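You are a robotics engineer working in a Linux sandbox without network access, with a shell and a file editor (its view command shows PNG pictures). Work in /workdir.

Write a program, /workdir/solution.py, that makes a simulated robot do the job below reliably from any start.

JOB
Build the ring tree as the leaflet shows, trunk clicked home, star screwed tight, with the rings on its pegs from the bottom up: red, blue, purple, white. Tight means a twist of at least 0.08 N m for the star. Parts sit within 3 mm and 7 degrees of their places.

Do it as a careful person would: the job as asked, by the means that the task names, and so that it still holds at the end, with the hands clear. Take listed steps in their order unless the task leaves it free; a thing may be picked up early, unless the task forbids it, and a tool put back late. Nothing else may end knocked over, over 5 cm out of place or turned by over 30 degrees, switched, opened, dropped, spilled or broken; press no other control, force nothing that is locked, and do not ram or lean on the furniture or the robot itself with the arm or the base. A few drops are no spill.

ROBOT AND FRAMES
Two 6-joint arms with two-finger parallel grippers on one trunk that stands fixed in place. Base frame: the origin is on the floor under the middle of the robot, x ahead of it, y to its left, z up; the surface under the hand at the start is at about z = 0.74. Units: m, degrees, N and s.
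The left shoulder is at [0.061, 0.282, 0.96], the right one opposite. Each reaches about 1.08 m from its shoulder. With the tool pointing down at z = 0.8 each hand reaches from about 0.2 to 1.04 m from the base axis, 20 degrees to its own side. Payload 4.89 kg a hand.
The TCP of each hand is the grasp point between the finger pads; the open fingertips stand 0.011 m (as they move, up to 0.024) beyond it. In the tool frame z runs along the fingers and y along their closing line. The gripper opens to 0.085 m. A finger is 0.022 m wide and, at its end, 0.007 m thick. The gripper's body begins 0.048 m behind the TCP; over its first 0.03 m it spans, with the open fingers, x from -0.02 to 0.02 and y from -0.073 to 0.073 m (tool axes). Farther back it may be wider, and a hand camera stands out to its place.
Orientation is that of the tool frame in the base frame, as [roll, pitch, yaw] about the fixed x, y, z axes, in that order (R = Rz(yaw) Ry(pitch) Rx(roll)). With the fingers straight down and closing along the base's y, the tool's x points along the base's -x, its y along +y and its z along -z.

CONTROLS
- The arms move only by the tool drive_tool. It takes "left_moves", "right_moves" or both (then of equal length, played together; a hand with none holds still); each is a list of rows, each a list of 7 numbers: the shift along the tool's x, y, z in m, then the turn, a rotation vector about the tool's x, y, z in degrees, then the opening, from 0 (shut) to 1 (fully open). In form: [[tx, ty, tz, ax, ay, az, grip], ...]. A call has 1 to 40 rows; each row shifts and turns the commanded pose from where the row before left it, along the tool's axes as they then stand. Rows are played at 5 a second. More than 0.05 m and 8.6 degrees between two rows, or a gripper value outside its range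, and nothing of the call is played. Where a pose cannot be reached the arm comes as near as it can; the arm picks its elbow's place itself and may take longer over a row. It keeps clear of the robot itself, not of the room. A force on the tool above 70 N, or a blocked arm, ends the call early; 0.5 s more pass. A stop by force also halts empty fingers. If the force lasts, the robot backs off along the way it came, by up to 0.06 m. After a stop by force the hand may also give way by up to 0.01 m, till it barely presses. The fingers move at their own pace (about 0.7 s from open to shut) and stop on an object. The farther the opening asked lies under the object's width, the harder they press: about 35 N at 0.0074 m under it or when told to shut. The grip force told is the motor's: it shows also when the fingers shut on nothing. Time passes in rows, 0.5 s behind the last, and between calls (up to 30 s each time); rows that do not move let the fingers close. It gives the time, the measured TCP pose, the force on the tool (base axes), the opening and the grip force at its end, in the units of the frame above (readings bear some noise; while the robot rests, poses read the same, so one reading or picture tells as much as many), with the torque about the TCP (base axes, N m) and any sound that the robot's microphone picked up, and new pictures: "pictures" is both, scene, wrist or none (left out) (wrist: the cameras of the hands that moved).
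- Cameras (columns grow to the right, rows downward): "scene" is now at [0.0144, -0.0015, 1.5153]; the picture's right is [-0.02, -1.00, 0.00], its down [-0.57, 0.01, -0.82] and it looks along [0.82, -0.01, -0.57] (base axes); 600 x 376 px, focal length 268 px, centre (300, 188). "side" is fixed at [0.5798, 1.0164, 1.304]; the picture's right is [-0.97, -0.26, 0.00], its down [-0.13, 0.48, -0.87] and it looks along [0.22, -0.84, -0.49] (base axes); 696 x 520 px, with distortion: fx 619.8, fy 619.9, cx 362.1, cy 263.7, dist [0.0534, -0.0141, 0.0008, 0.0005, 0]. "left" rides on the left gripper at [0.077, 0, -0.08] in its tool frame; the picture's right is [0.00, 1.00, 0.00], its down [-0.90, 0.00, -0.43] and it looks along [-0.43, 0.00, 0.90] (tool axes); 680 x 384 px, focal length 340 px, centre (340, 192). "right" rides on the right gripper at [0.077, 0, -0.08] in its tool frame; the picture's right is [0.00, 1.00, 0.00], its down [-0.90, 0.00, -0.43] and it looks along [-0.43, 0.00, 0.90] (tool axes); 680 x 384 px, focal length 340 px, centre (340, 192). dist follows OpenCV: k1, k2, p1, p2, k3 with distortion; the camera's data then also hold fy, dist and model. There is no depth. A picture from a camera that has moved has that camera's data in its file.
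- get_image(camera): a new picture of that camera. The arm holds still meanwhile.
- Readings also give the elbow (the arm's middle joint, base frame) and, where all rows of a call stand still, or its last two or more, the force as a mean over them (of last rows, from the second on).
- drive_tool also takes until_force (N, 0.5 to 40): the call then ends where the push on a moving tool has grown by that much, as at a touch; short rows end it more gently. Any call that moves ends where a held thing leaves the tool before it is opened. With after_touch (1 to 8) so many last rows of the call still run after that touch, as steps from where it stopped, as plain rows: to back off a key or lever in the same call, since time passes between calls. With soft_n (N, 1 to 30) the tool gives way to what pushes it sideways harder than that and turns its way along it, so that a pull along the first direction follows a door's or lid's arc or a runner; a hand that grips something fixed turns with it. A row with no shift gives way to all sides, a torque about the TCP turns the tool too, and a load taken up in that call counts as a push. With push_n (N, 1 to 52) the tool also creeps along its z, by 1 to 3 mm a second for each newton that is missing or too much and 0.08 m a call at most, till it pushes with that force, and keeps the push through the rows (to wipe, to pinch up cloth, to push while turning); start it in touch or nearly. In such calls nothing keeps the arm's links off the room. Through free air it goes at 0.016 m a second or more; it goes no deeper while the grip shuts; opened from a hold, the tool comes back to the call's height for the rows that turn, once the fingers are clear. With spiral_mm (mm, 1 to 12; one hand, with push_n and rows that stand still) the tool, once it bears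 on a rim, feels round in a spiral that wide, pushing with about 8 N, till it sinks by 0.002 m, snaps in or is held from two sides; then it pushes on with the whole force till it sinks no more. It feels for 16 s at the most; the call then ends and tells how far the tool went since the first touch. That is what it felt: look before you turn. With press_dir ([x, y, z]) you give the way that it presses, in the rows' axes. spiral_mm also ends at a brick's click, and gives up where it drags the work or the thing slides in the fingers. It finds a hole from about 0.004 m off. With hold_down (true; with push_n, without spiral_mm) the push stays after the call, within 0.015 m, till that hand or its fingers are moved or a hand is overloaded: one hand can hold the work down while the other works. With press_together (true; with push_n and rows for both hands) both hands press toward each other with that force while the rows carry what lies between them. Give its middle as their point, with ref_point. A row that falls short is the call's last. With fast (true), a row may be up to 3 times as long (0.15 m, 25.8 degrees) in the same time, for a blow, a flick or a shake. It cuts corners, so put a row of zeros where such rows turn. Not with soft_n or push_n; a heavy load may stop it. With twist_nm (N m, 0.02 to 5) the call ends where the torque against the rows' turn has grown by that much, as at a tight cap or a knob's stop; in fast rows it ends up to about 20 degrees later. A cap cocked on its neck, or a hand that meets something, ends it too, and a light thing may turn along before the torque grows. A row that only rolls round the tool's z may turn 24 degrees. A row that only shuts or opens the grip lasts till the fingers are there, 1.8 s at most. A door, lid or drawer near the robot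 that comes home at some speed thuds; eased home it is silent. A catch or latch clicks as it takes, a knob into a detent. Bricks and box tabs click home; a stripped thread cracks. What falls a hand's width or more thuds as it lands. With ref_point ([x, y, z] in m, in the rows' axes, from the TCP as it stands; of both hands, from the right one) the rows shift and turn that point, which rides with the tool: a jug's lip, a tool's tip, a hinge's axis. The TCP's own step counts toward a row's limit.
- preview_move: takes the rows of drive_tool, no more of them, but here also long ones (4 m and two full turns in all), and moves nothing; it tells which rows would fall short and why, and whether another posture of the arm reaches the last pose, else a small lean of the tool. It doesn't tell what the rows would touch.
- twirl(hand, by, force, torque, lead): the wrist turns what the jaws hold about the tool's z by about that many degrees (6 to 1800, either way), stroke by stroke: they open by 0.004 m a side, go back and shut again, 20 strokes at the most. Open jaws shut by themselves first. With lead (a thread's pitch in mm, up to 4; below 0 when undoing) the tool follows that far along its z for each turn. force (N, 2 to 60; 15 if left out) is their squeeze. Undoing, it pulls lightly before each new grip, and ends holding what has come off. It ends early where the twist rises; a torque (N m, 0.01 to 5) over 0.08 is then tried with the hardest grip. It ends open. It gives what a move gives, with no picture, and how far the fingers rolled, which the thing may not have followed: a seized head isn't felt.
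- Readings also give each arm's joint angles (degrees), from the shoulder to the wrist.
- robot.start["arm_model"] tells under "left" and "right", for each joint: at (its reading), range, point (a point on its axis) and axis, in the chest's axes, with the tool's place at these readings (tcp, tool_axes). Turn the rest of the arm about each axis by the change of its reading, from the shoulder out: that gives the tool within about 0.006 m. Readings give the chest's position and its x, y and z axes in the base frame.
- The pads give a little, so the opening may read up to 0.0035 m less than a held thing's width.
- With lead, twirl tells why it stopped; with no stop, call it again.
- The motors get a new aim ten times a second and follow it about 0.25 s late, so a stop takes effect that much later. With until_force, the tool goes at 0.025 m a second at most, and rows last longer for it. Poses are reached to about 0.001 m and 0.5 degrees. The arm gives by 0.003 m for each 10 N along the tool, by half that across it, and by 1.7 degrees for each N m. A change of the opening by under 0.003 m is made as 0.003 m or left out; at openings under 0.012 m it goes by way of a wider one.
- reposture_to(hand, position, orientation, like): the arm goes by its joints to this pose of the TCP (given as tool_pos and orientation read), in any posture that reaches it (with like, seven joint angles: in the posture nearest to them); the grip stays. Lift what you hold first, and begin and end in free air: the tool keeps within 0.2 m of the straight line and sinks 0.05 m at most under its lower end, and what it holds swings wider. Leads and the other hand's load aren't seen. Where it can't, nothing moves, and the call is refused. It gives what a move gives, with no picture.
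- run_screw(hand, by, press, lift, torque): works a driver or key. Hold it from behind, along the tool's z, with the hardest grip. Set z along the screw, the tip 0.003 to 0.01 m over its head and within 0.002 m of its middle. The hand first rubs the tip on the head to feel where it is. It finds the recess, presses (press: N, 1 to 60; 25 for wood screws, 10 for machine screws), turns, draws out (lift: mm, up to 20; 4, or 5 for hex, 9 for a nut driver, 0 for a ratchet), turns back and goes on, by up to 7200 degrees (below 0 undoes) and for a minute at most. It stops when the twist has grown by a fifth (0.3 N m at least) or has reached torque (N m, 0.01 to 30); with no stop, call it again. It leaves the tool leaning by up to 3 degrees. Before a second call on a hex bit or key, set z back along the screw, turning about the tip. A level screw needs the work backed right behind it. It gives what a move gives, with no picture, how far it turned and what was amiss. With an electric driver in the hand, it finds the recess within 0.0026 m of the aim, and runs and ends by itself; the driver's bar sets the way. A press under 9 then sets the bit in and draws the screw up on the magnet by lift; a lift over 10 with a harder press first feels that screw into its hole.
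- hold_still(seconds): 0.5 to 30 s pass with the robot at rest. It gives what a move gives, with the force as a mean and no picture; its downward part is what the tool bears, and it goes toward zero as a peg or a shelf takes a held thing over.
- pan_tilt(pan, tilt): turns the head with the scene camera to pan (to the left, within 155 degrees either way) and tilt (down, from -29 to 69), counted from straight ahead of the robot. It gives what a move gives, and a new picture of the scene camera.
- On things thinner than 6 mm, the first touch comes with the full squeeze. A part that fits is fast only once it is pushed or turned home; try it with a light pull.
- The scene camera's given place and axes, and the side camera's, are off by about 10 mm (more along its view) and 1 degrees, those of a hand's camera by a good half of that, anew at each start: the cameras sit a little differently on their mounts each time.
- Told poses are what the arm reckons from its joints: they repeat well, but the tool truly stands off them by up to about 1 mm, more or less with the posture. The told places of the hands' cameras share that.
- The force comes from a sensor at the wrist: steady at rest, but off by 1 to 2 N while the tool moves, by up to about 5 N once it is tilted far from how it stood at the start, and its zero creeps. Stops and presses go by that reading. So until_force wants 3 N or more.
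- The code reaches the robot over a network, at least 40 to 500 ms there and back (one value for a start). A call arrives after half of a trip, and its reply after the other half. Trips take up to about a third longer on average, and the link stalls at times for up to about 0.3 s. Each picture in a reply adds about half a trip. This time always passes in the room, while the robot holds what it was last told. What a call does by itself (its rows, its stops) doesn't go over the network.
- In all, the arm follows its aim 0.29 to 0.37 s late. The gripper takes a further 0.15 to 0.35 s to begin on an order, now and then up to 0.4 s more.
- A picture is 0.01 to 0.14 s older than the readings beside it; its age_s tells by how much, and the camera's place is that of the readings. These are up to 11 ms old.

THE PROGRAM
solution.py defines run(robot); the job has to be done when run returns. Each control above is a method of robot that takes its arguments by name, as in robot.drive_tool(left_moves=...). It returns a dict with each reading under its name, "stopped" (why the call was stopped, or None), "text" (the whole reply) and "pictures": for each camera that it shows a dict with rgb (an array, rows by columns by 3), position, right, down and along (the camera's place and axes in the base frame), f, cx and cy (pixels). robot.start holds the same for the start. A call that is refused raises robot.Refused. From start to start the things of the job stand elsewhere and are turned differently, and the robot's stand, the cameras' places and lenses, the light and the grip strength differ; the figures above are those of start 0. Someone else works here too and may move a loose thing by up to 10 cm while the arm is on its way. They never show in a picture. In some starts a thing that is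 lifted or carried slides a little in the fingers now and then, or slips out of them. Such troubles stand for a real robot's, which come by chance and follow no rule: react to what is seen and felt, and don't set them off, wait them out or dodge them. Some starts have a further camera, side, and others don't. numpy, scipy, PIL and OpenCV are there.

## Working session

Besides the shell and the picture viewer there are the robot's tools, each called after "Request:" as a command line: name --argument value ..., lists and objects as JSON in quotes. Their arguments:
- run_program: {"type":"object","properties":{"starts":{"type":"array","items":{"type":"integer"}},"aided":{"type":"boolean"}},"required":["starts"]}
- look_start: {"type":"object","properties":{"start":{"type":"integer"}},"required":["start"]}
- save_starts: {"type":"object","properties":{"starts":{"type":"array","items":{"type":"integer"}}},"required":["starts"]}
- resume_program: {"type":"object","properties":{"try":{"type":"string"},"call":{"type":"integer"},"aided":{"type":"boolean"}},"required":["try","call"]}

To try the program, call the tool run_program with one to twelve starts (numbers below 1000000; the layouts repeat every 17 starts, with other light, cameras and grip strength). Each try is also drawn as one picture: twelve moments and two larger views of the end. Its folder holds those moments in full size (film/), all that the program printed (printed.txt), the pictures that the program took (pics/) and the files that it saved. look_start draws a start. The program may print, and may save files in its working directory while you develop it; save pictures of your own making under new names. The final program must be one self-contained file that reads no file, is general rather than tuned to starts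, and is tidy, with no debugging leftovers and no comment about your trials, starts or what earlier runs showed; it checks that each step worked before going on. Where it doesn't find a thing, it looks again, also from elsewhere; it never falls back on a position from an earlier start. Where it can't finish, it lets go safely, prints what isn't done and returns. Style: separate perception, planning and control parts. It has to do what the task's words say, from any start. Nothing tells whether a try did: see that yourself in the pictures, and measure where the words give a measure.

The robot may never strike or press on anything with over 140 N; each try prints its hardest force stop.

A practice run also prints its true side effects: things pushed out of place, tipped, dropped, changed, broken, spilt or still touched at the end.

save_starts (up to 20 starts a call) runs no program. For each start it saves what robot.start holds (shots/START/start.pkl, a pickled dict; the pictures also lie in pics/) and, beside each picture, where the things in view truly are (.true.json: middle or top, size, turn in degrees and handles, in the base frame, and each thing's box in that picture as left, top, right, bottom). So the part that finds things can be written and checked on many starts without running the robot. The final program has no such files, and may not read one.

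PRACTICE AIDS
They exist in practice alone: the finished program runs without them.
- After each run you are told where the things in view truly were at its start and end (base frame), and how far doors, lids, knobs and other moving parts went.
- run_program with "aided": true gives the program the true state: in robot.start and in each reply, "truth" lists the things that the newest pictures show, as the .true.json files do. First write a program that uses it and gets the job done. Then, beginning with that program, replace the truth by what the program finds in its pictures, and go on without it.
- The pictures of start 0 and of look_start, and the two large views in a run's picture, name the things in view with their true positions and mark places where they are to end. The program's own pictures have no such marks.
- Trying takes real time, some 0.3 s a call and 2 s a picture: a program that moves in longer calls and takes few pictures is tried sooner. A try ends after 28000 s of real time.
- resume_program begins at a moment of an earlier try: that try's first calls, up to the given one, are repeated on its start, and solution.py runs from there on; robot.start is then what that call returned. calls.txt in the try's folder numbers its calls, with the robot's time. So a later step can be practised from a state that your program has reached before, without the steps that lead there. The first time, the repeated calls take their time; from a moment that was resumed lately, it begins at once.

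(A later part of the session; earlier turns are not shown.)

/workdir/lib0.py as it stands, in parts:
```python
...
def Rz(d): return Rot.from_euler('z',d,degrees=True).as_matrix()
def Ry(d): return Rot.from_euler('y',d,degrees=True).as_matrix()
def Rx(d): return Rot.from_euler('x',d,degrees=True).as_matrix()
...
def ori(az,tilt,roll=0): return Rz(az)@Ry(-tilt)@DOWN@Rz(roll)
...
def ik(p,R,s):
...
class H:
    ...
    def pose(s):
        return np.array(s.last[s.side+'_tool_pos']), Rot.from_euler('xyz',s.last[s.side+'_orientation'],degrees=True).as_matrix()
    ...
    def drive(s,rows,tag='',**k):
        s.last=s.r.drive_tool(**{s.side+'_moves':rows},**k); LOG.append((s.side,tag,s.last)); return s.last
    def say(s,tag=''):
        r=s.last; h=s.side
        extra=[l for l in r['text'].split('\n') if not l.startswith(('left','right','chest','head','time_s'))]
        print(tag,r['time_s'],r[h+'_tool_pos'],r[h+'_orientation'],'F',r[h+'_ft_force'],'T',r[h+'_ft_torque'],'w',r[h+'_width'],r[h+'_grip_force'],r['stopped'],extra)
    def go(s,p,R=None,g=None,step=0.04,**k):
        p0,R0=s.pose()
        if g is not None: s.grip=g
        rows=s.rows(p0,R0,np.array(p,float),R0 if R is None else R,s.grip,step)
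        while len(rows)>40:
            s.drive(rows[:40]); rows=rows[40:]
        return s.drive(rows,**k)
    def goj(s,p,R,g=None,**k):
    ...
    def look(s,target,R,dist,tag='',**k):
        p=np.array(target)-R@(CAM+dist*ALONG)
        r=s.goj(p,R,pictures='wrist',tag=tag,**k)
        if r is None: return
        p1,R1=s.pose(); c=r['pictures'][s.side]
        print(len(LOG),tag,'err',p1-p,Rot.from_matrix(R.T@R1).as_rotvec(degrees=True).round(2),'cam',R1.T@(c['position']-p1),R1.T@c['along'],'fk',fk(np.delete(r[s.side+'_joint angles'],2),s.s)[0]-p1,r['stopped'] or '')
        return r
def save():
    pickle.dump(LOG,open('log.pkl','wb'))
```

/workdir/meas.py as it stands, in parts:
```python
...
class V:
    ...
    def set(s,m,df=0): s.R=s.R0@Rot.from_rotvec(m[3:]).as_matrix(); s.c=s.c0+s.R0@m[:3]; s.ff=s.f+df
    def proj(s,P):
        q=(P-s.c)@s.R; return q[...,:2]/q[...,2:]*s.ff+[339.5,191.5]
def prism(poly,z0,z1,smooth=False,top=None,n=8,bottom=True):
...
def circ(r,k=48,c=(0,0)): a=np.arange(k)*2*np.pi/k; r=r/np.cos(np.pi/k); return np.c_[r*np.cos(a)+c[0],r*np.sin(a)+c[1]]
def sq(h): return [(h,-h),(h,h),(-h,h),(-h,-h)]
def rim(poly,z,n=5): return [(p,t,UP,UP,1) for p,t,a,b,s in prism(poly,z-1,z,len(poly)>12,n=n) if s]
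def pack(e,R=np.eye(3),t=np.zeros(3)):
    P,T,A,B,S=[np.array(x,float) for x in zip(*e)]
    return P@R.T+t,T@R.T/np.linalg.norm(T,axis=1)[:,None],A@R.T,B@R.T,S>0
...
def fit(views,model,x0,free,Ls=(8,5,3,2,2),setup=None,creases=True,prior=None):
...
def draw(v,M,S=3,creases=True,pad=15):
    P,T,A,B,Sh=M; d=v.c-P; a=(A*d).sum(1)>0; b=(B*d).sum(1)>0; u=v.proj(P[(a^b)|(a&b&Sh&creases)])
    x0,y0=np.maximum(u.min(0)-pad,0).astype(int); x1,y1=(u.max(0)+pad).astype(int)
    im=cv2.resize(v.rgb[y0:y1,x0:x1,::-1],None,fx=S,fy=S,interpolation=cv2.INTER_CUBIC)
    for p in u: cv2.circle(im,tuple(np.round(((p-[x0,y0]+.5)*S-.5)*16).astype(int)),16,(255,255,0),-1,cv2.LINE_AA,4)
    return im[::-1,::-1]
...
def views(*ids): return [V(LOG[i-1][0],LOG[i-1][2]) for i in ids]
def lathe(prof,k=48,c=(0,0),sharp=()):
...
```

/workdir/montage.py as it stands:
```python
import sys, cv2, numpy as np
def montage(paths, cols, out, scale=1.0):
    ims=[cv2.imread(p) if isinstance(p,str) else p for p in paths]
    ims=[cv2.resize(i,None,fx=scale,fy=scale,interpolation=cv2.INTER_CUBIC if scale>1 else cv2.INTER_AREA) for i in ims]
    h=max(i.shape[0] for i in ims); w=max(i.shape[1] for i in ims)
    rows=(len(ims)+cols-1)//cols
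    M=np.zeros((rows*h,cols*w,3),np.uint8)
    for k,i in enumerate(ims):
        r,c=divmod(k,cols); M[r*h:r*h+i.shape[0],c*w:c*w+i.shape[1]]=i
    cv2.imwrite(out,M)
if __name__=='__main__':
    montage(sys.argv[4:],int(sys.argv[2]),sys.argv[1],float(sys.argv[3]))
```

```bash
cd /workdir && cat > m1.py <<'E'
from meas import *
from montage import montage
vs=views(*range(1,10))
def base(x):
    r,h,f,g=x['r'],x['h'],x['f'],x['g']
    return pack([e for e in lathe([(0,0),(r-g,0),(r,g),(r,h-f),(r-f,h),(0,h)],64) if abs(e[1][2])<1e-9]+prism(sq(x['b']),x['h'],x['H'],bottom=False)+rim(sq(x['o']),x['H']-x['c']),Rz(x['yaw']),np.array([x['x'],x['y'],x['z']]))
def setup(x):
    for v in vs: v.set(np.array([x['m%d'%i] for i in range(6)]),x['df'])
ms=['m%d'%i for i in range(6)]
for gam in (1,2.2):
    for v in vs: v.img=cv2.GaussianBlur(255*(v.rgb.astype('f4')/255)**gam,(0,0),.6)*(1 if gam==1 else 3)
    x=pickle.load(open('cal_left.pkl','rb')); x.update(r=.07,h=.018,f=.002,g=.0005,c=0.001,z=.74,H=.05)
    x=fit(vs,base,x,ms+['b','h','x','y','yaw','o','H','r','z','c'],(3,2,2),setup)
    if gam==2.2: pickle.dump(x,open('cal_left2.pkl','wb'))
    x2=fit(vs,base,x,ms+['b','h','x','y','yaw','o','H','r','z','c','df'],(2,2),setup)
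v=vs[5]; print(v.rgb[192,210:226,1],v.rgb[192,455:470,1]); print(vs[0].rgb[100:108,330:345,1]) 
w=views(33)[0]; print(w.rgb[170:215,340,2])
E
python3 m1.py
```

```text
{'m0': 0.00158, 'm1': 0.00169, 'm2': 0.01134, 'm3': -0.00689, 'm4': -0.01257, 'm5': 0.00076, 'b': 0.02401, 'h': 0.01727, 'x': 0.78029, 'y': 0.17837, 'yaw': 5.21745, 'o': 0.00727, 'H': 0.04874, 'r': 0.06955, 'z': 0.74033, 'c': 0.00121}
 med res [(124, 0.25), (121, 0.19), (123, 0.2), (124, 0.13), (122, 0.17), (116, 0.22), (101, 0.33), (117, 0.15), (121, 0.15)]
{'m0': 0.00154, 'm1': 0.00165, 'm2': 0.01132, 'm3': -0.00733, 'm4': -0.01249, 'm5': 0.00073, 'b': 0.02449, 'h': 0.01716, 'x': 0.7803, 'y': 0.17838, 'yaw': 5.20348, 'o': 0.00741, 'H': 0.04912, 'r': 0.07103, 'z': 0.73996, 'c': 0.00127, 'df': -6.5593}
 med res [(124, 0.24), (121, 0.17), (123, 0.17), (123, 0.13), (122, 0.17), (116, 0.2), (100, 0.26), (118, 0.15), (121, 0.18)]
{'m0': 0.00155, 'm1': 0.00183, 'm2': 0.01102, 'm3': -0.00643, 'm4': -0.01242, 'm5': 0.00043, 'b': 0.02399, 'h': 0.01739, 'x': 0.78029, 'y': 0.17836, 'yaw': 5.27906, 'o': 0.00748, 'H': 0.04886, 'r': 0.06971, 'z': 0.74028, 'c': 0.00129}
 med res [(124, 0.22), (121, 0.2), (118, 0.22), (122, 0.15), (120, 0.18), (106, 0.22), (101, 0.35), (117, 0.16), (117, 0.14)]
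{'m0': 0.0015, 'm1': 0.00177, 'm2': 0.01104, 'm3': -0.0069, 'm4': -0.01227, 'm5': 0.00036, 'b': 0.02444, 'h': 0.0173, 'x': 0.7803, 'y': 0.17837, 'yaw': 5.25305, 'o': 0.00761, 'H': 0.04921, 'r': 0.07107, 'z': 0.73991, 'c': 0.00133, 'df': -6.07596}
 med res [(124, 0.24), (120, 0.2), (118, 0.19), (122, 0.14), (120, 0.17), (106, 0.21), (101, 0.27), (118, 0.16), (116, 0.14)]
[170 167 164 163 161 160 157 154 150 154 156  97  68  71  73  74] [ 75  76  76  76  77  79  79  71  60  93 150 147 147 149 147]
[[75 75 74 74 76 74 74 74 75 75 74 73 72 72 72]
 [74 76 75 75 74 73 73 73 74 73 74 73 73 73 72]
 [73 74 74 74 72 72 73 74 73 73 73 73 73 72 73]
 [74 74 74 74 72 72 75 74 73 74 73 71 71 71 70]
 [75 75 75 73 72 72 74 73 72 72 71 72 71 71 71]
 [74 75 74 72 72 73 74 74 71 71 70 72 71 72 73]
 [74 74 71 70 71 73 71 72 72 72 71 72 71 70 70]
 [72 71 71 71 70 71 69 71 71 69 70 71 70 67 68]]
[ 74  74  76  74  73  73  70  68  73  73  70  73  72  74  74  76  75  77  78  80  77  68  65  73  83  87  94  98 100 102 107 113 115 118 120 120 122 125 130
 130 131 130 133 134 135]
```

```bash
cd /workdir && cat > m2.py <<'E'
from meas import *
from montage import montage
c=pickle.load(open('cal_left2.pkl','rb')); m=np.array([c['m%d'%i] for i in range(6)])
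def vv(*ids):
    vs=views(*ids)
    for v in vs: v.set(m)
    return vs
out=[]
def hexa(l,w,t): return [(l,0),(l-t,w),(t-l,w),(-l,0),(t-l,-w),(l-t,-w)]
def bough(x):
    e=prism(hexa(x['l'],x['w'],x['t']),0,x['h'])+rim(sq(x['o']),x['h'])
    if x['px']:
      for s in (-1,1): e+=lathe([(0,x['h']),(x['r0'],x['h']),(x['r1'],x['z1']),(x['r2'],x['z2']),(0,x['z2'])],24,(s*x['px'],0))
    return pack(e,Rz(x['yaw']),np.array([x['x'],x['y'],x['z']]))
vs=vv(10,11,12)
x=dict(x=.607,y=.441,z=.74,yaw=-108,l=.08,w=.015,t=.013,h=.01,o=.0075,px=.06,r0=.008,r1=.0075,z1=.018,r2=.003,z2=.034)
x=fit(vs,bough,x,['x','y','yaw','t','h','px'],(5,4))
x=fit(vs,bough,x,['x','y','z','yaw','l','w','t','h','px','o','r0','r1','z1','r2','z2'],(3,2,2))
out+=[draw(v,bough(x),2) for v in vs[1:]]
vs=vv(15,16)
x=dict(x=.625,y=.272,z=.74,yaw=100,l=.035,w=.015,t=.013,h=.01,o=.0075,px=0)
x=fit(vs,bough,x,['x','y','yaw'],(15,10,8,6))
x=fit(vs,bough,x,['x','y','yaw','l','w','t','h','o','z'],(4,3,2,2))
out+=[draw(v,bough(x),4) for v in vs]
def bead(x): return pack(lathe([(0,0),(x['r'],0),(x['r'],x['h']),(0,x['h'])],48)+rim(circ(x['i']),x['h']),np.eye(3),np.array([x['x'],x['y'],x['z']]))
vs=vv(17,18)
x=fit(vs,bead,dict(x=.657,y=.146,z=.74,r=.015,h=.026,i=.0095),['x','y','z','r','h','i'],(3,2,2))
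out+=[draw(v,bead(x),5) for v in vs]
x=fit(vs,bead,dict(x=.593,y=.113,z=.74,r=.0115,h=.01,i=.009),['x','y','z','r','h','i'],(2,2,2))
out+=[draw(v,bead(x),5) for v in vs]
montage(out,3,'v/a.png')
E
python3 m2.py
```

```text
{'x': 0.60695, 'y': 0.44134, 'yaw': -108.21034, 't': 0.01219, 'h': 0.01128, 'px': 0.05764}
 med res [(160, 0.31), (147, 0.5), (80, 1.76)]
{'x': 0.60697, 'y': 0.44127, 'z': 0.74038, 'yaw': -108.19818, 'l': 0.0799, 'w': 0.01506, 't': 0.01203, 'h': 0.01085, 'px': 0.05799, 'o': 0.0079, 'r0': 0.00823, 'r1': 0.00805, 'z1': 0.01906, 'r2': 0.00313, 'z2': 0.03255}
 med res [(159, 0.18), (143, 0.19), (52, 1.05)]
{'x': 0.61414, 'y': 0.26833, 'yaw': 101.42772}
 med res [(59, 2.08), (86, 1.76)]
{'x': 0.61371, 'y': 0.26767, 'yaw': 99.15256, 'l': 0.03591, 'w': 0.01504, 't': 0.01199, 'h': 0.01116, 'o': 0.00759, 'z': 0.74012}
 med res [(64, 0.23), (98, 0.19)]
{'x': 0.65429, 'y': 0.14495, 'z': 1.35553, 'r': 0.01468, 'h': -0.58976, 'i': 0.01198}
 med res [(2, 0.0), (14, 0.31)]
{'x': 0.59243, 'y': 0.11333, 'z': 0.73978, 'r': 0.01161, 'h': 0.00982, 'i': 0.00997}
 med res [(93, 0.12), (90, 0.29)]
```

View /workdir/v/a.png

```text
read_image /workdir/v/a.png failed: ret.returncode=1, ret.stderr=b'convert: the picture is 8535x5760 pixels; each side may be at most 4096\n'
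```

```bash
cd /workdir && python3 - <<'E'
import re
s=open('m2.py').read()
s=s.replace("vs=vv(10,11,12)","vs=vv(10,11)").replace("x=fit(vs,bead,dict(x=.657,y=.146,z=.74,r=.015,h=.026,i=.0095),['x','y','z','r','h','i'],(3,2,2))","x=fit(vs,bead,dict(x=.662,y=.111,z=.74,r=.015,h=.026,i=.0095),['x','y','z','r','h','i'],(3,2,2))")
s=s.replace("out+=[draw(v,bough(x),2) for v in vs[1:]]","""out+=[draw(v,bough(x),2) for v in vs[1:]]
vs=vv(12,13); x.update(x=.592,y=.446,yaw=-93)
x=fit(vs,bough,x,['x','y','z','yaw','l','w','t','h','px','o','r0','r1','z1','r2','z2'],(3,2,2))
out+=[draw(v,bough(x),2) for v in vs]""")
open('m2.py','w').write(s)
E
python3 m2.py
```

```text
{'x': 0.60694, 'y': 0.44129, 'yaw': -108.22262, 't': 0.01208, 'h': 0.01113, 'px': 0.05776}
 med res [(160, 0.27), (147, 0.51)]
{'x': 0.60698, 'y': 0.44125, 'z': 0.7403, 'yaw': -108.20399, 'l': 0.07994, 'w': 0.01507, 't': 0.01204, 'h': 0.01082, 'px': 0.05801, 'o': 0.00787, 'r0': 0.00821, 'r1': 0.00806, 'z1': 0.01899, 'r2': 0.00348, 'z2': 0.03195}
 med res [(160, 0.17), (142, 0.19)]
{'x': 0.59154, 'y': 0.44645, 'z': 0.74002, 'yaw': -92.51423, 'l': 0.0801, 'w': 0.01479, 't': 0.01181, 'h': 0.01146, 'px': 0.05806, 'o': 0.0075, 'r0': 0.00814, 'r1': 0.00814, 'z1': 0.01885, 'r2': 0.00299, 'z2': 0.03335}
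 med res [(165, 0.36), (158, 0.23)]
{'x': 0.61414, 'y': 0.26833, 'yaw': 101.42772}
 med res [(59, 2.08), (86, 1.76)]
{'x': 0.61371, 'y': 0.26767, 'yaw': 99.15256, 'l': 0.03591, 'w': 0.01504, 't': 0.01199, 'h': 0.01116, 'o': 0.00759, 'z': 0.74012}
 med res [(64, 0.23), (98, 0.19)]
{'x': 0.66229, 'y': 0.11159, 'z': 0.74016, 'r': 0.016, 'h': 0.02496, 'i': 0.01017}
 med res [(85, 0.16), (104, 0.35)]
{'x': 0.59243, 'y': 0.11333, 'z': 0.73978, 'r': 0.01161, 'h': 0.00982, 'i': 0.00997}
 med res [(93, 0.12), (90, 0.29)]
```

View /workdir/v/a.png

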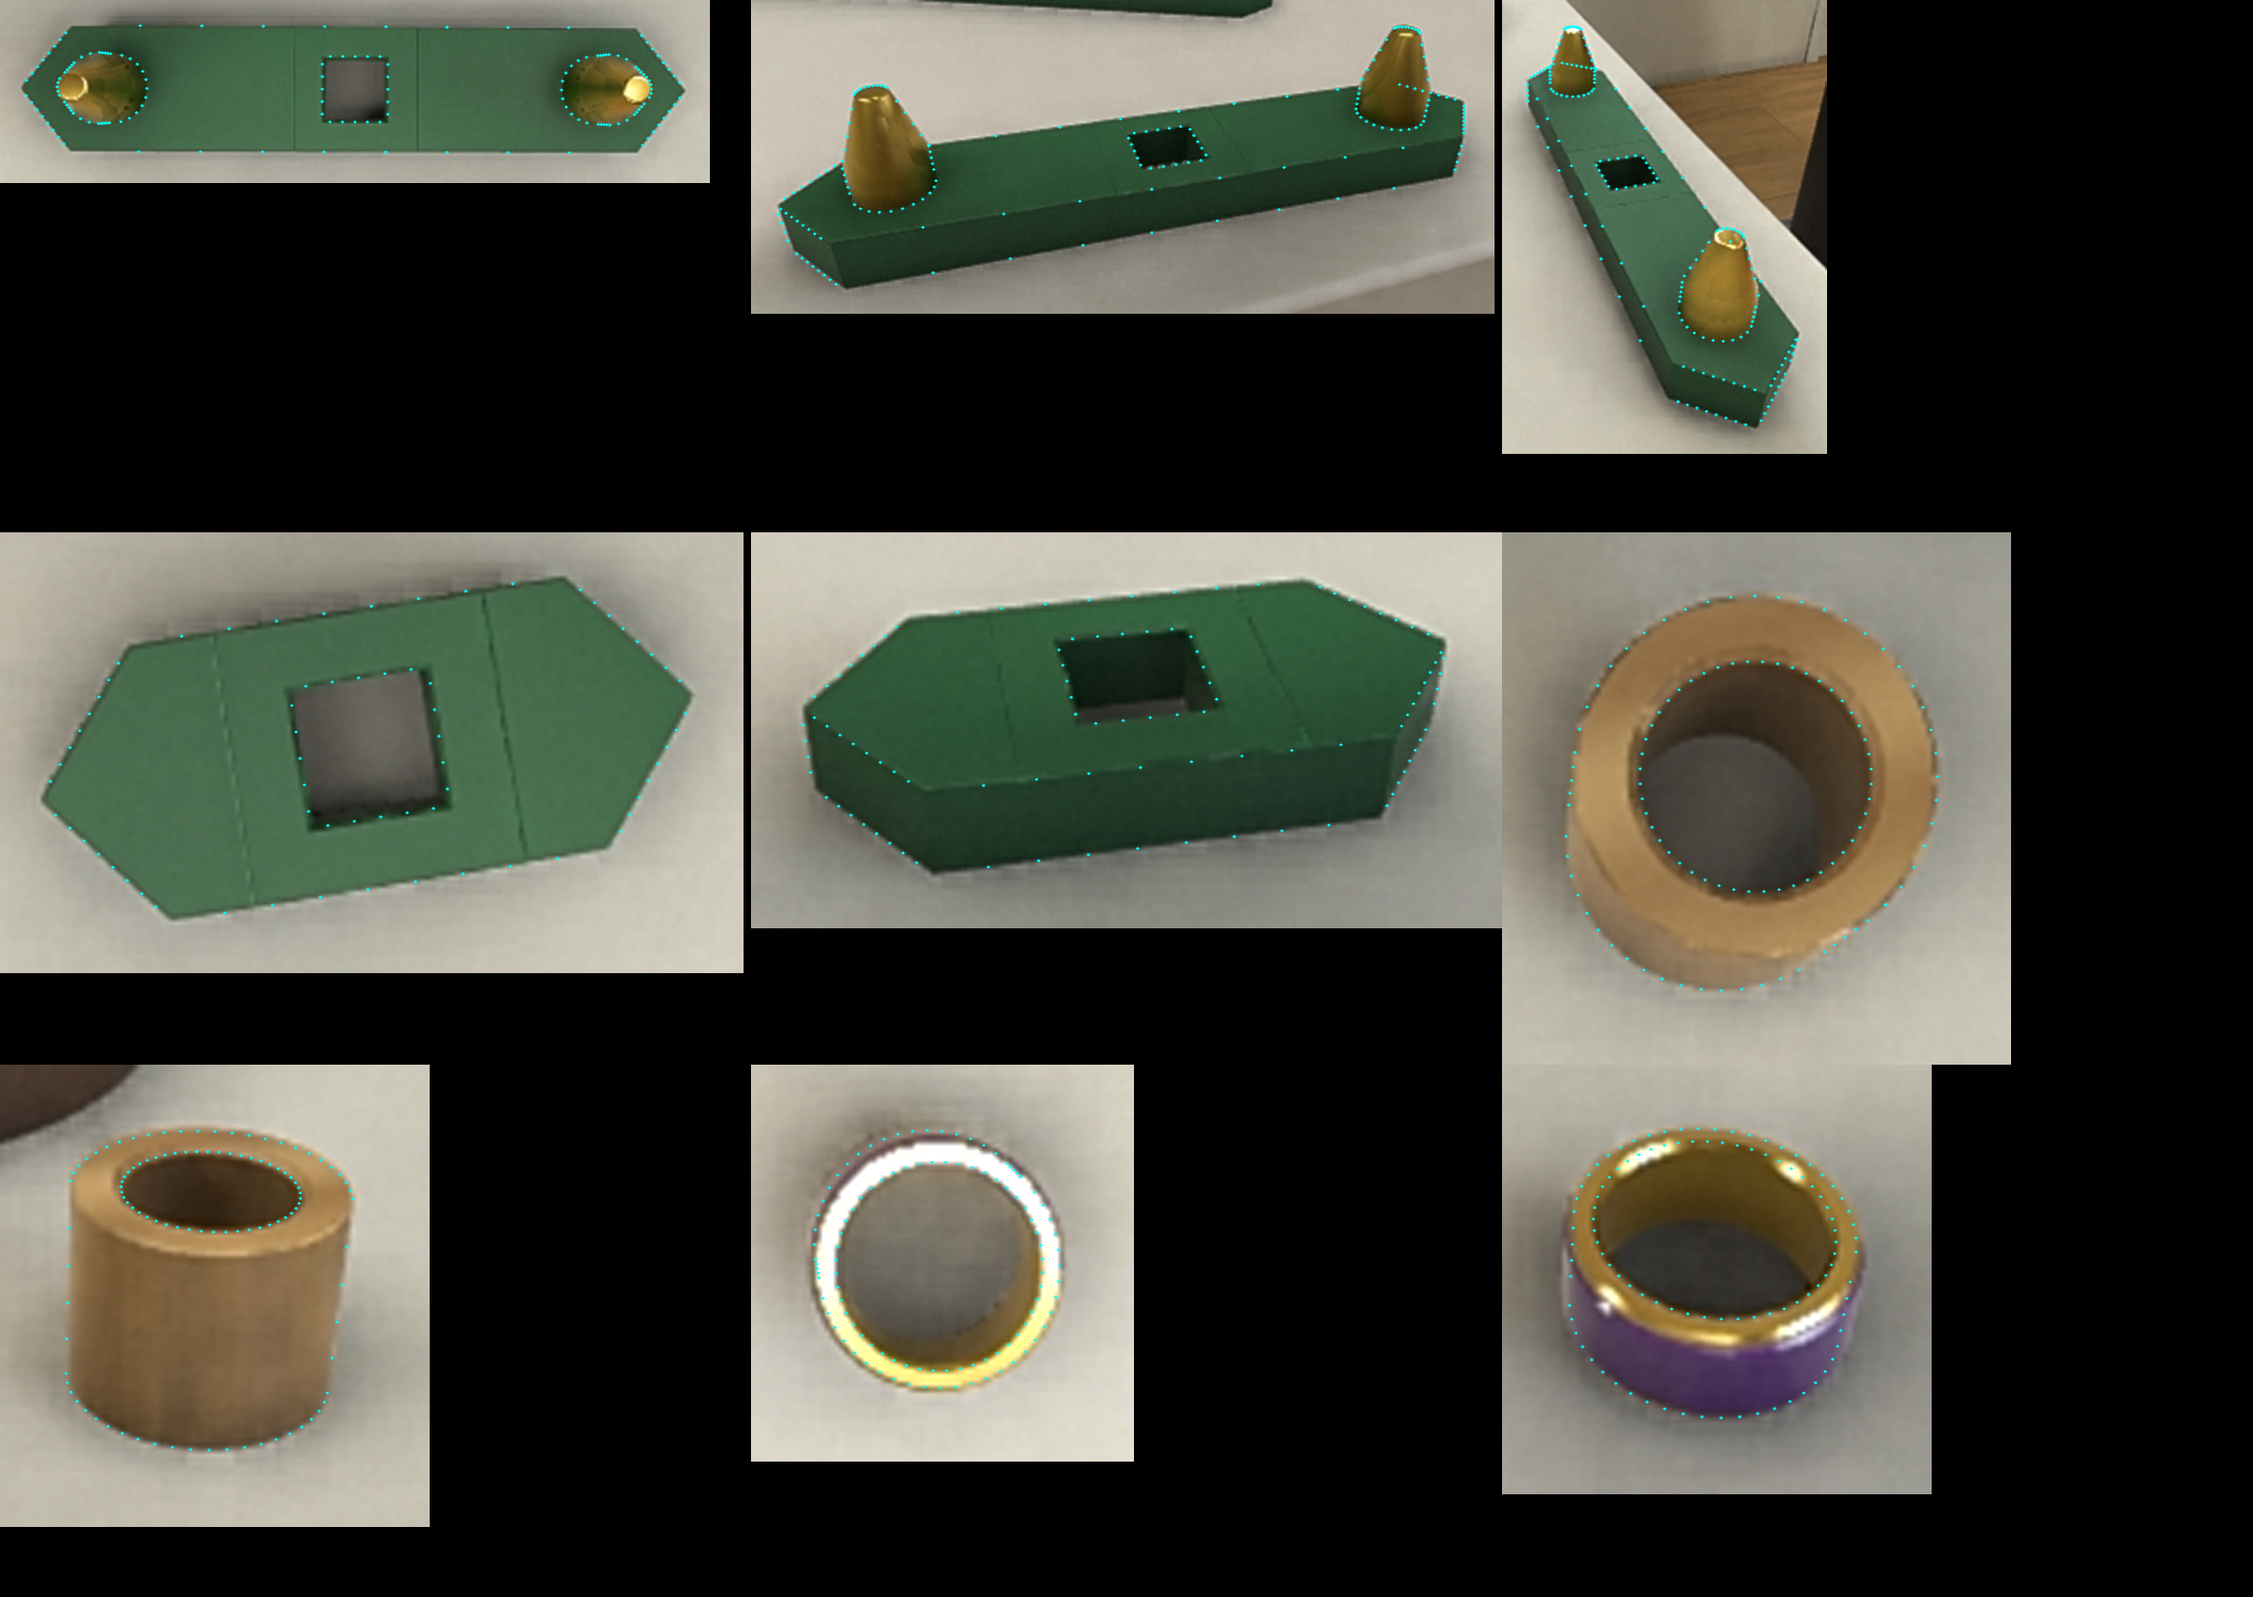

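```bash
cd /workdir && cat > m3.py <<'E'
from meas import *
from montage import montage
c=pickle.load(open('cal_left2.pkl','rb')); mL=np.array([c['m%d'%i] for i in range(6)])
out=[]
vs=views(35,36,37,38,39); ms=['m%d'%i for i in range(6)]
def setup(x):
    for v in vs: v.set(np.array([x[k] for k in ms]))
def two(x):
    e=[]
    for c in ((x['x1'],x['y1']),(x['x2'],x['y2'])): e+=lathe([(0,0),(.016,0),(.016,.0252),(0,.0252)],32,c)
    for c in ((x['x3'],x['y3']),(x['x4'],x['y4'])): e+=lathe([(0,0),(.0116,0),(.0116,.01),(0,.01)],32,c)
    return pack(e,np.eye(3),np.array([0,0,.7402]))
x=dict(x1=.7413,y1=-.111,x2=.7513,y2=-.041,x3=.845,y3=-.06,x4=.834,y4=.014,**{k:0 for k in ms}); x['m0']=-.003
x=fit(vs,two,x,ms,(9,7,5,4),setup)
x=fit(vs,two,x,list(x),(3,2,2),setup)
mR=np.array([x[k] for k in ms]); pickle.dump((mL,mR),open('mounts0.pkl','wb'))
def vv(*ids):
    vs=views(*ids)
    for v in vs: v.set(mL if v.side=='left' else mR)
    return vs
def trunk(x):
    w=x['w']; L=x['L']
    e=prism(sq(w),.002,L-.002,n=3)[:0]
    for z in np.linspace(.003,L-.003,40):
        for k in range(4):
            R=Rz(90*k); e.append((R@[w,w,z],UP,R@[1,0,0],R@[0,1,0],0))
    e+=[q for q in prism(sq(w-x['c']),0,L,n=4) if abs(q[1][2])<1e-9]
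    e+=[q for q in lathe([(0,L),(x['r'],L),(x['r'],L+x['s']),(0,L+x['s'])],24) if q[0][2]>L+.001]
    return pack(e,Rz(x['yaw'])@Ry(90),np.array([x['x'],x['y'],x['z']]))
v=vv(33)[0]
def back(v,u,z): d=v.R@np.array([(u[0]-339.5)/v.ff,(u[1]-191.5)/v.ff,1]); return v.c+d*(z-v.c[2])/d[2]
a=v.rgb.astype(float); m=((a[...,0]-a[...,2])/a.sum(2)>.1).astype('u1'); n,lab,st,_=cv2.connectedComponentsWithStats(m); k=1+st[1:,2].argmax()
P=np.array([back(v,u[::-1],.754) for u in np.argwhere(lab==k)[::5]]); c=P.mean(0); d=np.linalg.svd(P-c,full_matrices=False)[2][0]; d*=-np.sign(d[1]); t=(P-c)@d; print(c,d,t.min(),t.max())
f=c+d*t.min()
vs=vv(28,29,31,32,33)
x=dict(x=f[0],y=f[1],z=.747,yaw=np.degrees(np.arctan2(d[1],d[0])),w=.007,L=np.ptp(t),c=.001,r=.0025,s=.012)
x=fit(vs,trunk,x,['x','y','z','yaw','w','L','r','s'],(4,3,2,2))
for i in (0,1,2): out.append(cv2.resize(vs[i].rgb[150:230,280:400,::-1],None,fx=6,fy=6,interpolation=cv2.INTER_CUBIC))
vs=vv(22,23,24,25,26)
def star(x):
    a=np.pi/2+np.arange(10)*np.pi/5; r=np.where(np.arange(10)%2,x['ri'],x['ro'])
    pl=prism(np.c_[r*np.cos(a),r*np.sin(a)+x['c']],-x['t'],x['t'],n=4)
    R=Rx(90); pl=[(R@p,R@t,R@a,R@b,s) for p,t,a,b,s in pl if (R@p)[2]>x['c']-.012]
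    e=pl+lathe([(0,0),(x['r'],0),(x['r'],x['h']),(0,x['h'])],40,sharp=(1,))+[(p,t,-UP,-UP,1) for p,t,*_ in rim(circ(x['o'],24),0)]
    return pack(e,Rz(x['yaw'])@Ry(x['pitch'])@Rz(90+x['roll']),np.array([x['x'],x['y'],x['z']]))
def tri(pts):
    A=np.zeros((3,3));b=np.zeros(3)
    for v,u in pts:
        u=(679-(190+u[0]/2),383-(92+u[1]/2)); d=back(v,u,0)-v.c; d/=np.linalg.norm(d); M=np.eye(3)-np.outer(d,d); A+=M;b+=M@v.c
    return np.linalg.solve(A,b)
h=tri([(vs[0],(143,285)),(vs[1],(243,293)),(vs[3],(393,315))]); tip=tri([(vs[0],(330,152)),(vs[1],(263,170)),(vs[2],(220,297)),(vs[3],(206,208))]); print(h,tip,np.linalg.norm(tip-h))
d=tip-h
x=dict(x=h[0],y=h[1],z=h[2],yaw=np.degrees(np.arctan2(d[1],d[0])),pitch=101,roll=0,r=.014,h=.016,c=np.linalg.norm(d)-.026,ro=.026,ri=.012,t=.004,o=.003)
x=fit(vs,star,x,list(x),(5,4,3,2,2))
out+=[draw(v,star(x),4) for v in vs]
montage(out,3,'v/a.png',.8)
E
python3 m3.py
```

```text
{'m0': -0.00226, 'm1': 0.00064, 'm2': -0.00191, 'm3': 0.00114, 'm4': -0.01023, 'm5': -0.00371}
 med res [(144, 0.53), (154, 0.95), (158, 0.7), (138, 1.17), (159, 0.44)]
{'x1': 0.74244, 'y1': -0.11168, 'x2': 0.75128, 'y2': -0.04141, 'x3': 0.84642, 'y3': -0.05932, 'x4': 0.83381, 'y4': 0.01582, 'm0': -0.00366, 'm1': 0.00026, 'm2': -0.00161, 'm3': -0.00289, 'm4': -0.00424, 'm5': -0.01537}
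 med res [(147, 0.24), (149, 0.33), (159, 0.23), (145, 0.23), (154, 0.32)]
[ 0.6629 -0.1158  0.754 ] [ 0.1904 -0.9817  0.    ] -0.11063693533589794 0.11076018521426557
{'x': 0.64177, 'y': -0.00779, 'z': 0.74914, 'yaw': -79.05628, 'w': 0.007, 'L': 0.22205, 'r': 0.00245, 's': 0.0108}
 med res [(48, 0.76), (17, 0.5), (4, 0.35), (68, 0.75), (103, 0.17)]
[0.9757 0.062  0.755 ] [1.0072 0.0056 0.7484] 0.0648863107920648
{'x': 0.976, 'y': 0.06181, 'z': 0.75446, 'yaw': -60.85017, 'pitch': 98.68655, 'roll': 0.17976, 'r': 0.01355, 'h': 0.01408, 'c': 0.03837, 'ro': 0.02648, 'ri': 0.01215, 't': 0.00436, 'o': 0.00285}
 med res [(121, 0.44), (107, 0.5), (122, 0.55), (126, 0.47), (119, 0.25)]
```

View /workdir/v/a.png

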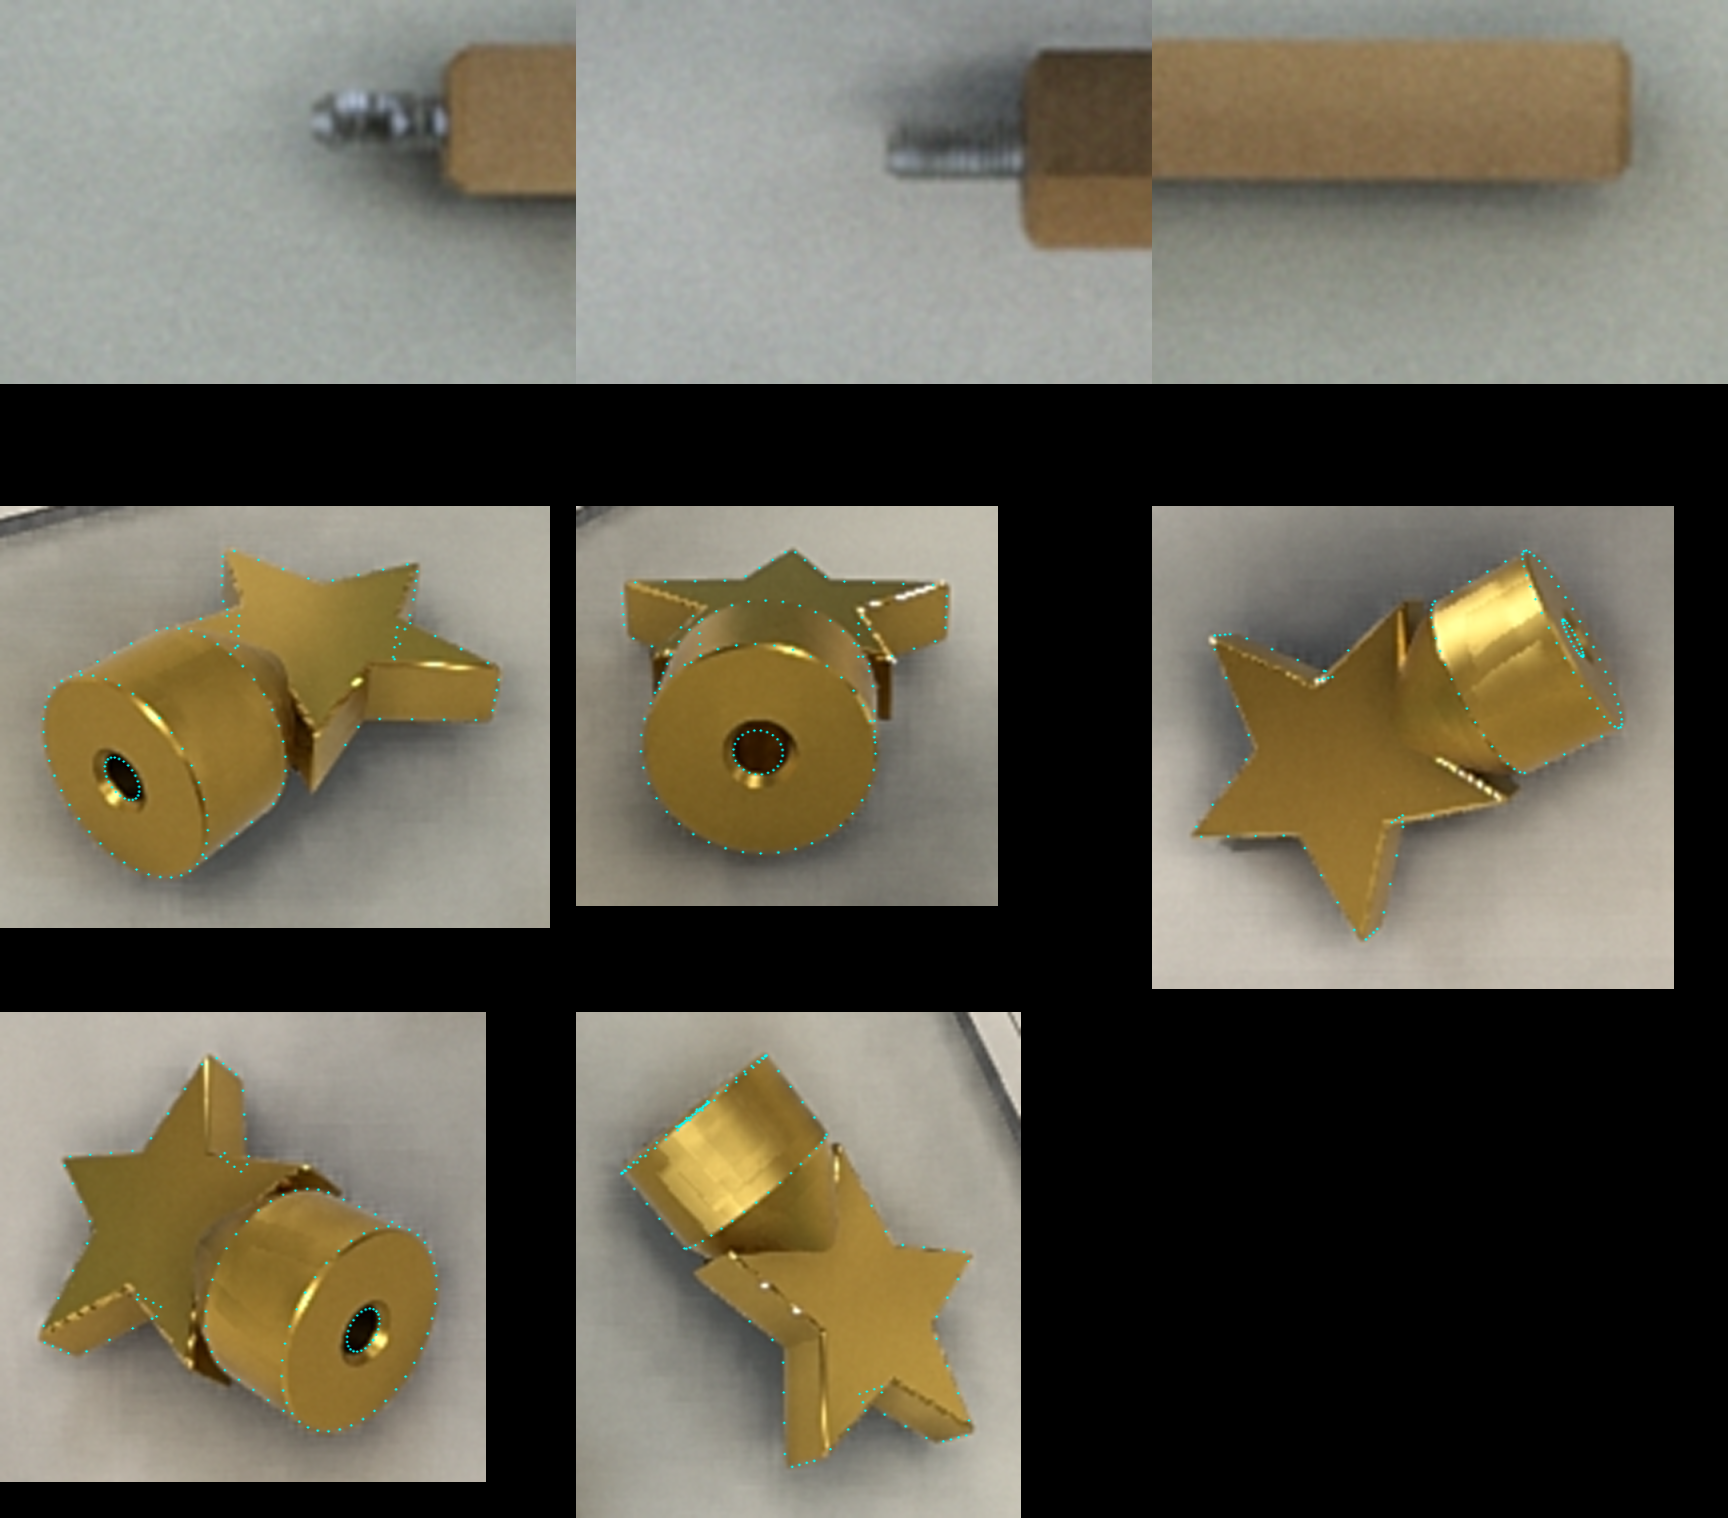

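```bash
cd /workdir
cat > m4.py <<'E'
from meas import *
from montage import montage
mL,mR=pickle.load(open('mounts0.pkl','rb')); out=[]
for i,ax in ((45,1),(48,1),(51,1),(56,0)):
    v=views(i)[0]; v.set(mR); r=v.r
    p=np.array(r['left_tool_pos']); R=Rot.from_euler('xyz',r['left_orientation'],degrees=True).as_matrix()
    s=.0004; A,Z=np.meshgrid(np.arange(-.11,.11,s),np.arange(-.26,.04,s))
    u=v.proj(p+A[...,None]*R[:,ax]+Z[...,None]*R[:,2]).astype('f4'); im=cv2.remap((255*(v.rgb[...,::-1]/255)**.6).astype('u1'),u[...,0],u[...,1],cv2.INTER_CUBIC)
    ov=im.copy()
    for a in range(-100,101,20): x=int((a/1000+.11)/s); cv2.line(ov,(x,0),(x,999),(0,255,255),1); cv2.putText(im,str(a),(x-12,12),0,.4,(0,0,255))
    for z in range(-240,41,20): y=int((z/1000+.26)/s); cv2.line(ov,(0,y),(999,y),(0,255,255),1); cv2.putText(im,str(z),(0,y),0,.4,(0,0,255))
    out.append((im*.7+ov*.3).astype('u1')); print(R.T@(v.c-p))
montage([out[0],out[1],out[3]],3,'v/a.png')
E
python3 m4.py
```

```text
[-0.3385 -0.0161 -0.0674]
[-0.3379 -0.0167 -0.0683]
[-0.3383 -0.0124 -0.0657]
[ 0.0147 -0.3379 -0.0666]
```

View /workdir/v/a.png

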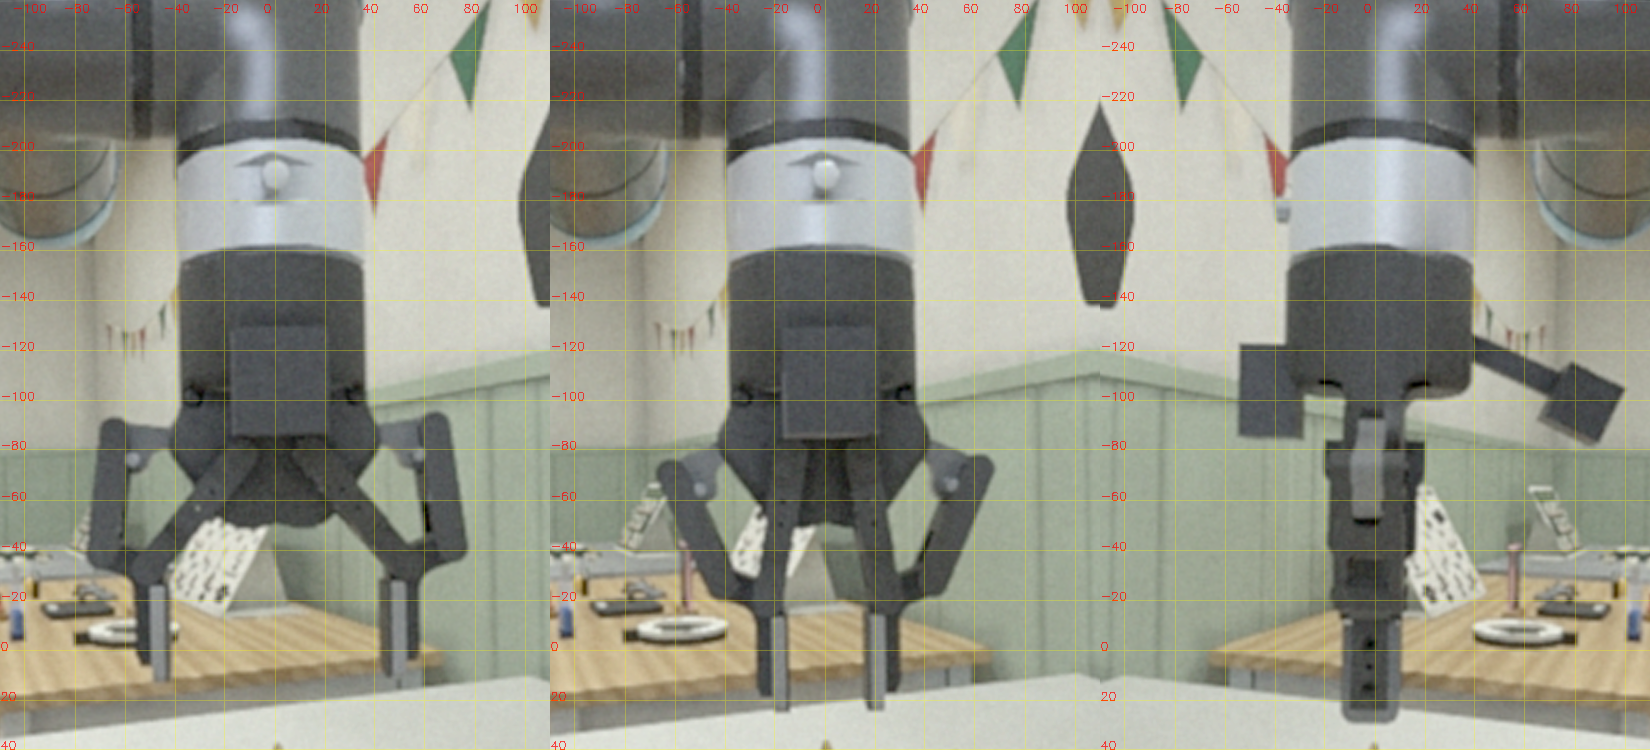

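```bash
cd /workdir
cat lib0.py > solution.py; cat >> solution.py <<'E'
Z=[0,0,0,0,0,0]
def run(robot):
    L=H(robot,'left'); Rr=H(robot,'right')
    B=np.array([0.7803,0.17837,0.79]); yaw=5.25
    # repeatability of small moves
    L.goj(B+[0,0,.08],ori(yaw,0),pictures='wrist'); c=L.last['pictures']['left']['position']
    for row in ([0,0,0],[.001,0,0],[.001,0,0],[0,.0003,0],[0,0,0],[-.002,-.0003,0]):
        L.drive([row+[0,0,0,1]],pictures='wrist'); print(row,L.last['pictures']['left']['position']-c,L.last['left_tool_pos'])
    L.go(B+[0,0,.002],ori(yaw,0),until_force=8); L.say('down')
    L.drive([Z+[0]]*3); L.say('shut'); L.grip=0
    L.drive([[0,0,-.02,0,0,0,0]]+[Z+[0]]*6); L.say('lift')
    L.drive([[0,0,.025,0,0,0,0]],until_force=5); L.say('set')
    L.drive([Z+[1]]); L.grip=1; L.go(B+[0,0,.1]); L.look(B,ori(0,0),.2,'base')
    # trunk
    foot=np.array([0.6420,-0.0078,0.747]); a=Rz(-79.06)@[1,0,0]
    g=foot+a*.17; R=ori(-79.06+180,0)
    L.goj([0.6,0.0,0.95],ori(0,0)); L.goj([0.55,0.35,1.0],ori(0,0))
    R0=ori(-79.06+180,0)
    Rr.goj(g+[0,0,.1],R0,.5,pictures='wrist',tag='over trunk')
    Rr.go(g+[0,0,.019],R0,until_force=8); Rr.say('down')
    Rr.drive([Z+[0]]*3,pictures='wrist',tag='grip trunk'); Rr.say('shut'); Rr.grip=0
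    p,R=Rr.pose(); f=R.T@(foot-p); print('foot in tool',f)
    Rr.go(p+[0,0,.25]); Rr.say('lift')
    R1=ori(yaw+90,90); print(ik(B+[0,0,.01]-R1@f,R1,-1)); R1=ori(yaw,90); print(ik(B+[0,0,.01]-R1@f,R1,-1))
    Rr.goj([0.6,-0.1,1.05],ori(yaw,90))
    Rr.goj(B+[0,0,.03]-R1@f,R1,pictures='wrist',tag='trunk up')
    Rr.go(B+[0,0,.008]-R1@f,R1); Rr.say('hover')
    L.look(B+[0,0,.02],ori(-85,25),.25,'obs')
    Rr.drive([[-.004,0,0,0,0,0,0]]*12,until_force=4); Rr.say('touch')
    L.drive([Z+[1]],pictures='wrist',tag='obs')
    for i in range(8):
        Rr.drive([[-.003,0,0,0,0,0,0]]*6,until_force=8); Rr.say('push')
        if abs(Rr.last['right_ft_force'][2])>45: break
    L.drive([Z+[1]],pictures='wrist',tag='obs')
    Rr.drive([Z+[0]],pictures='wrist',tag='own')
    save()
E
```

```text
(no output)
```

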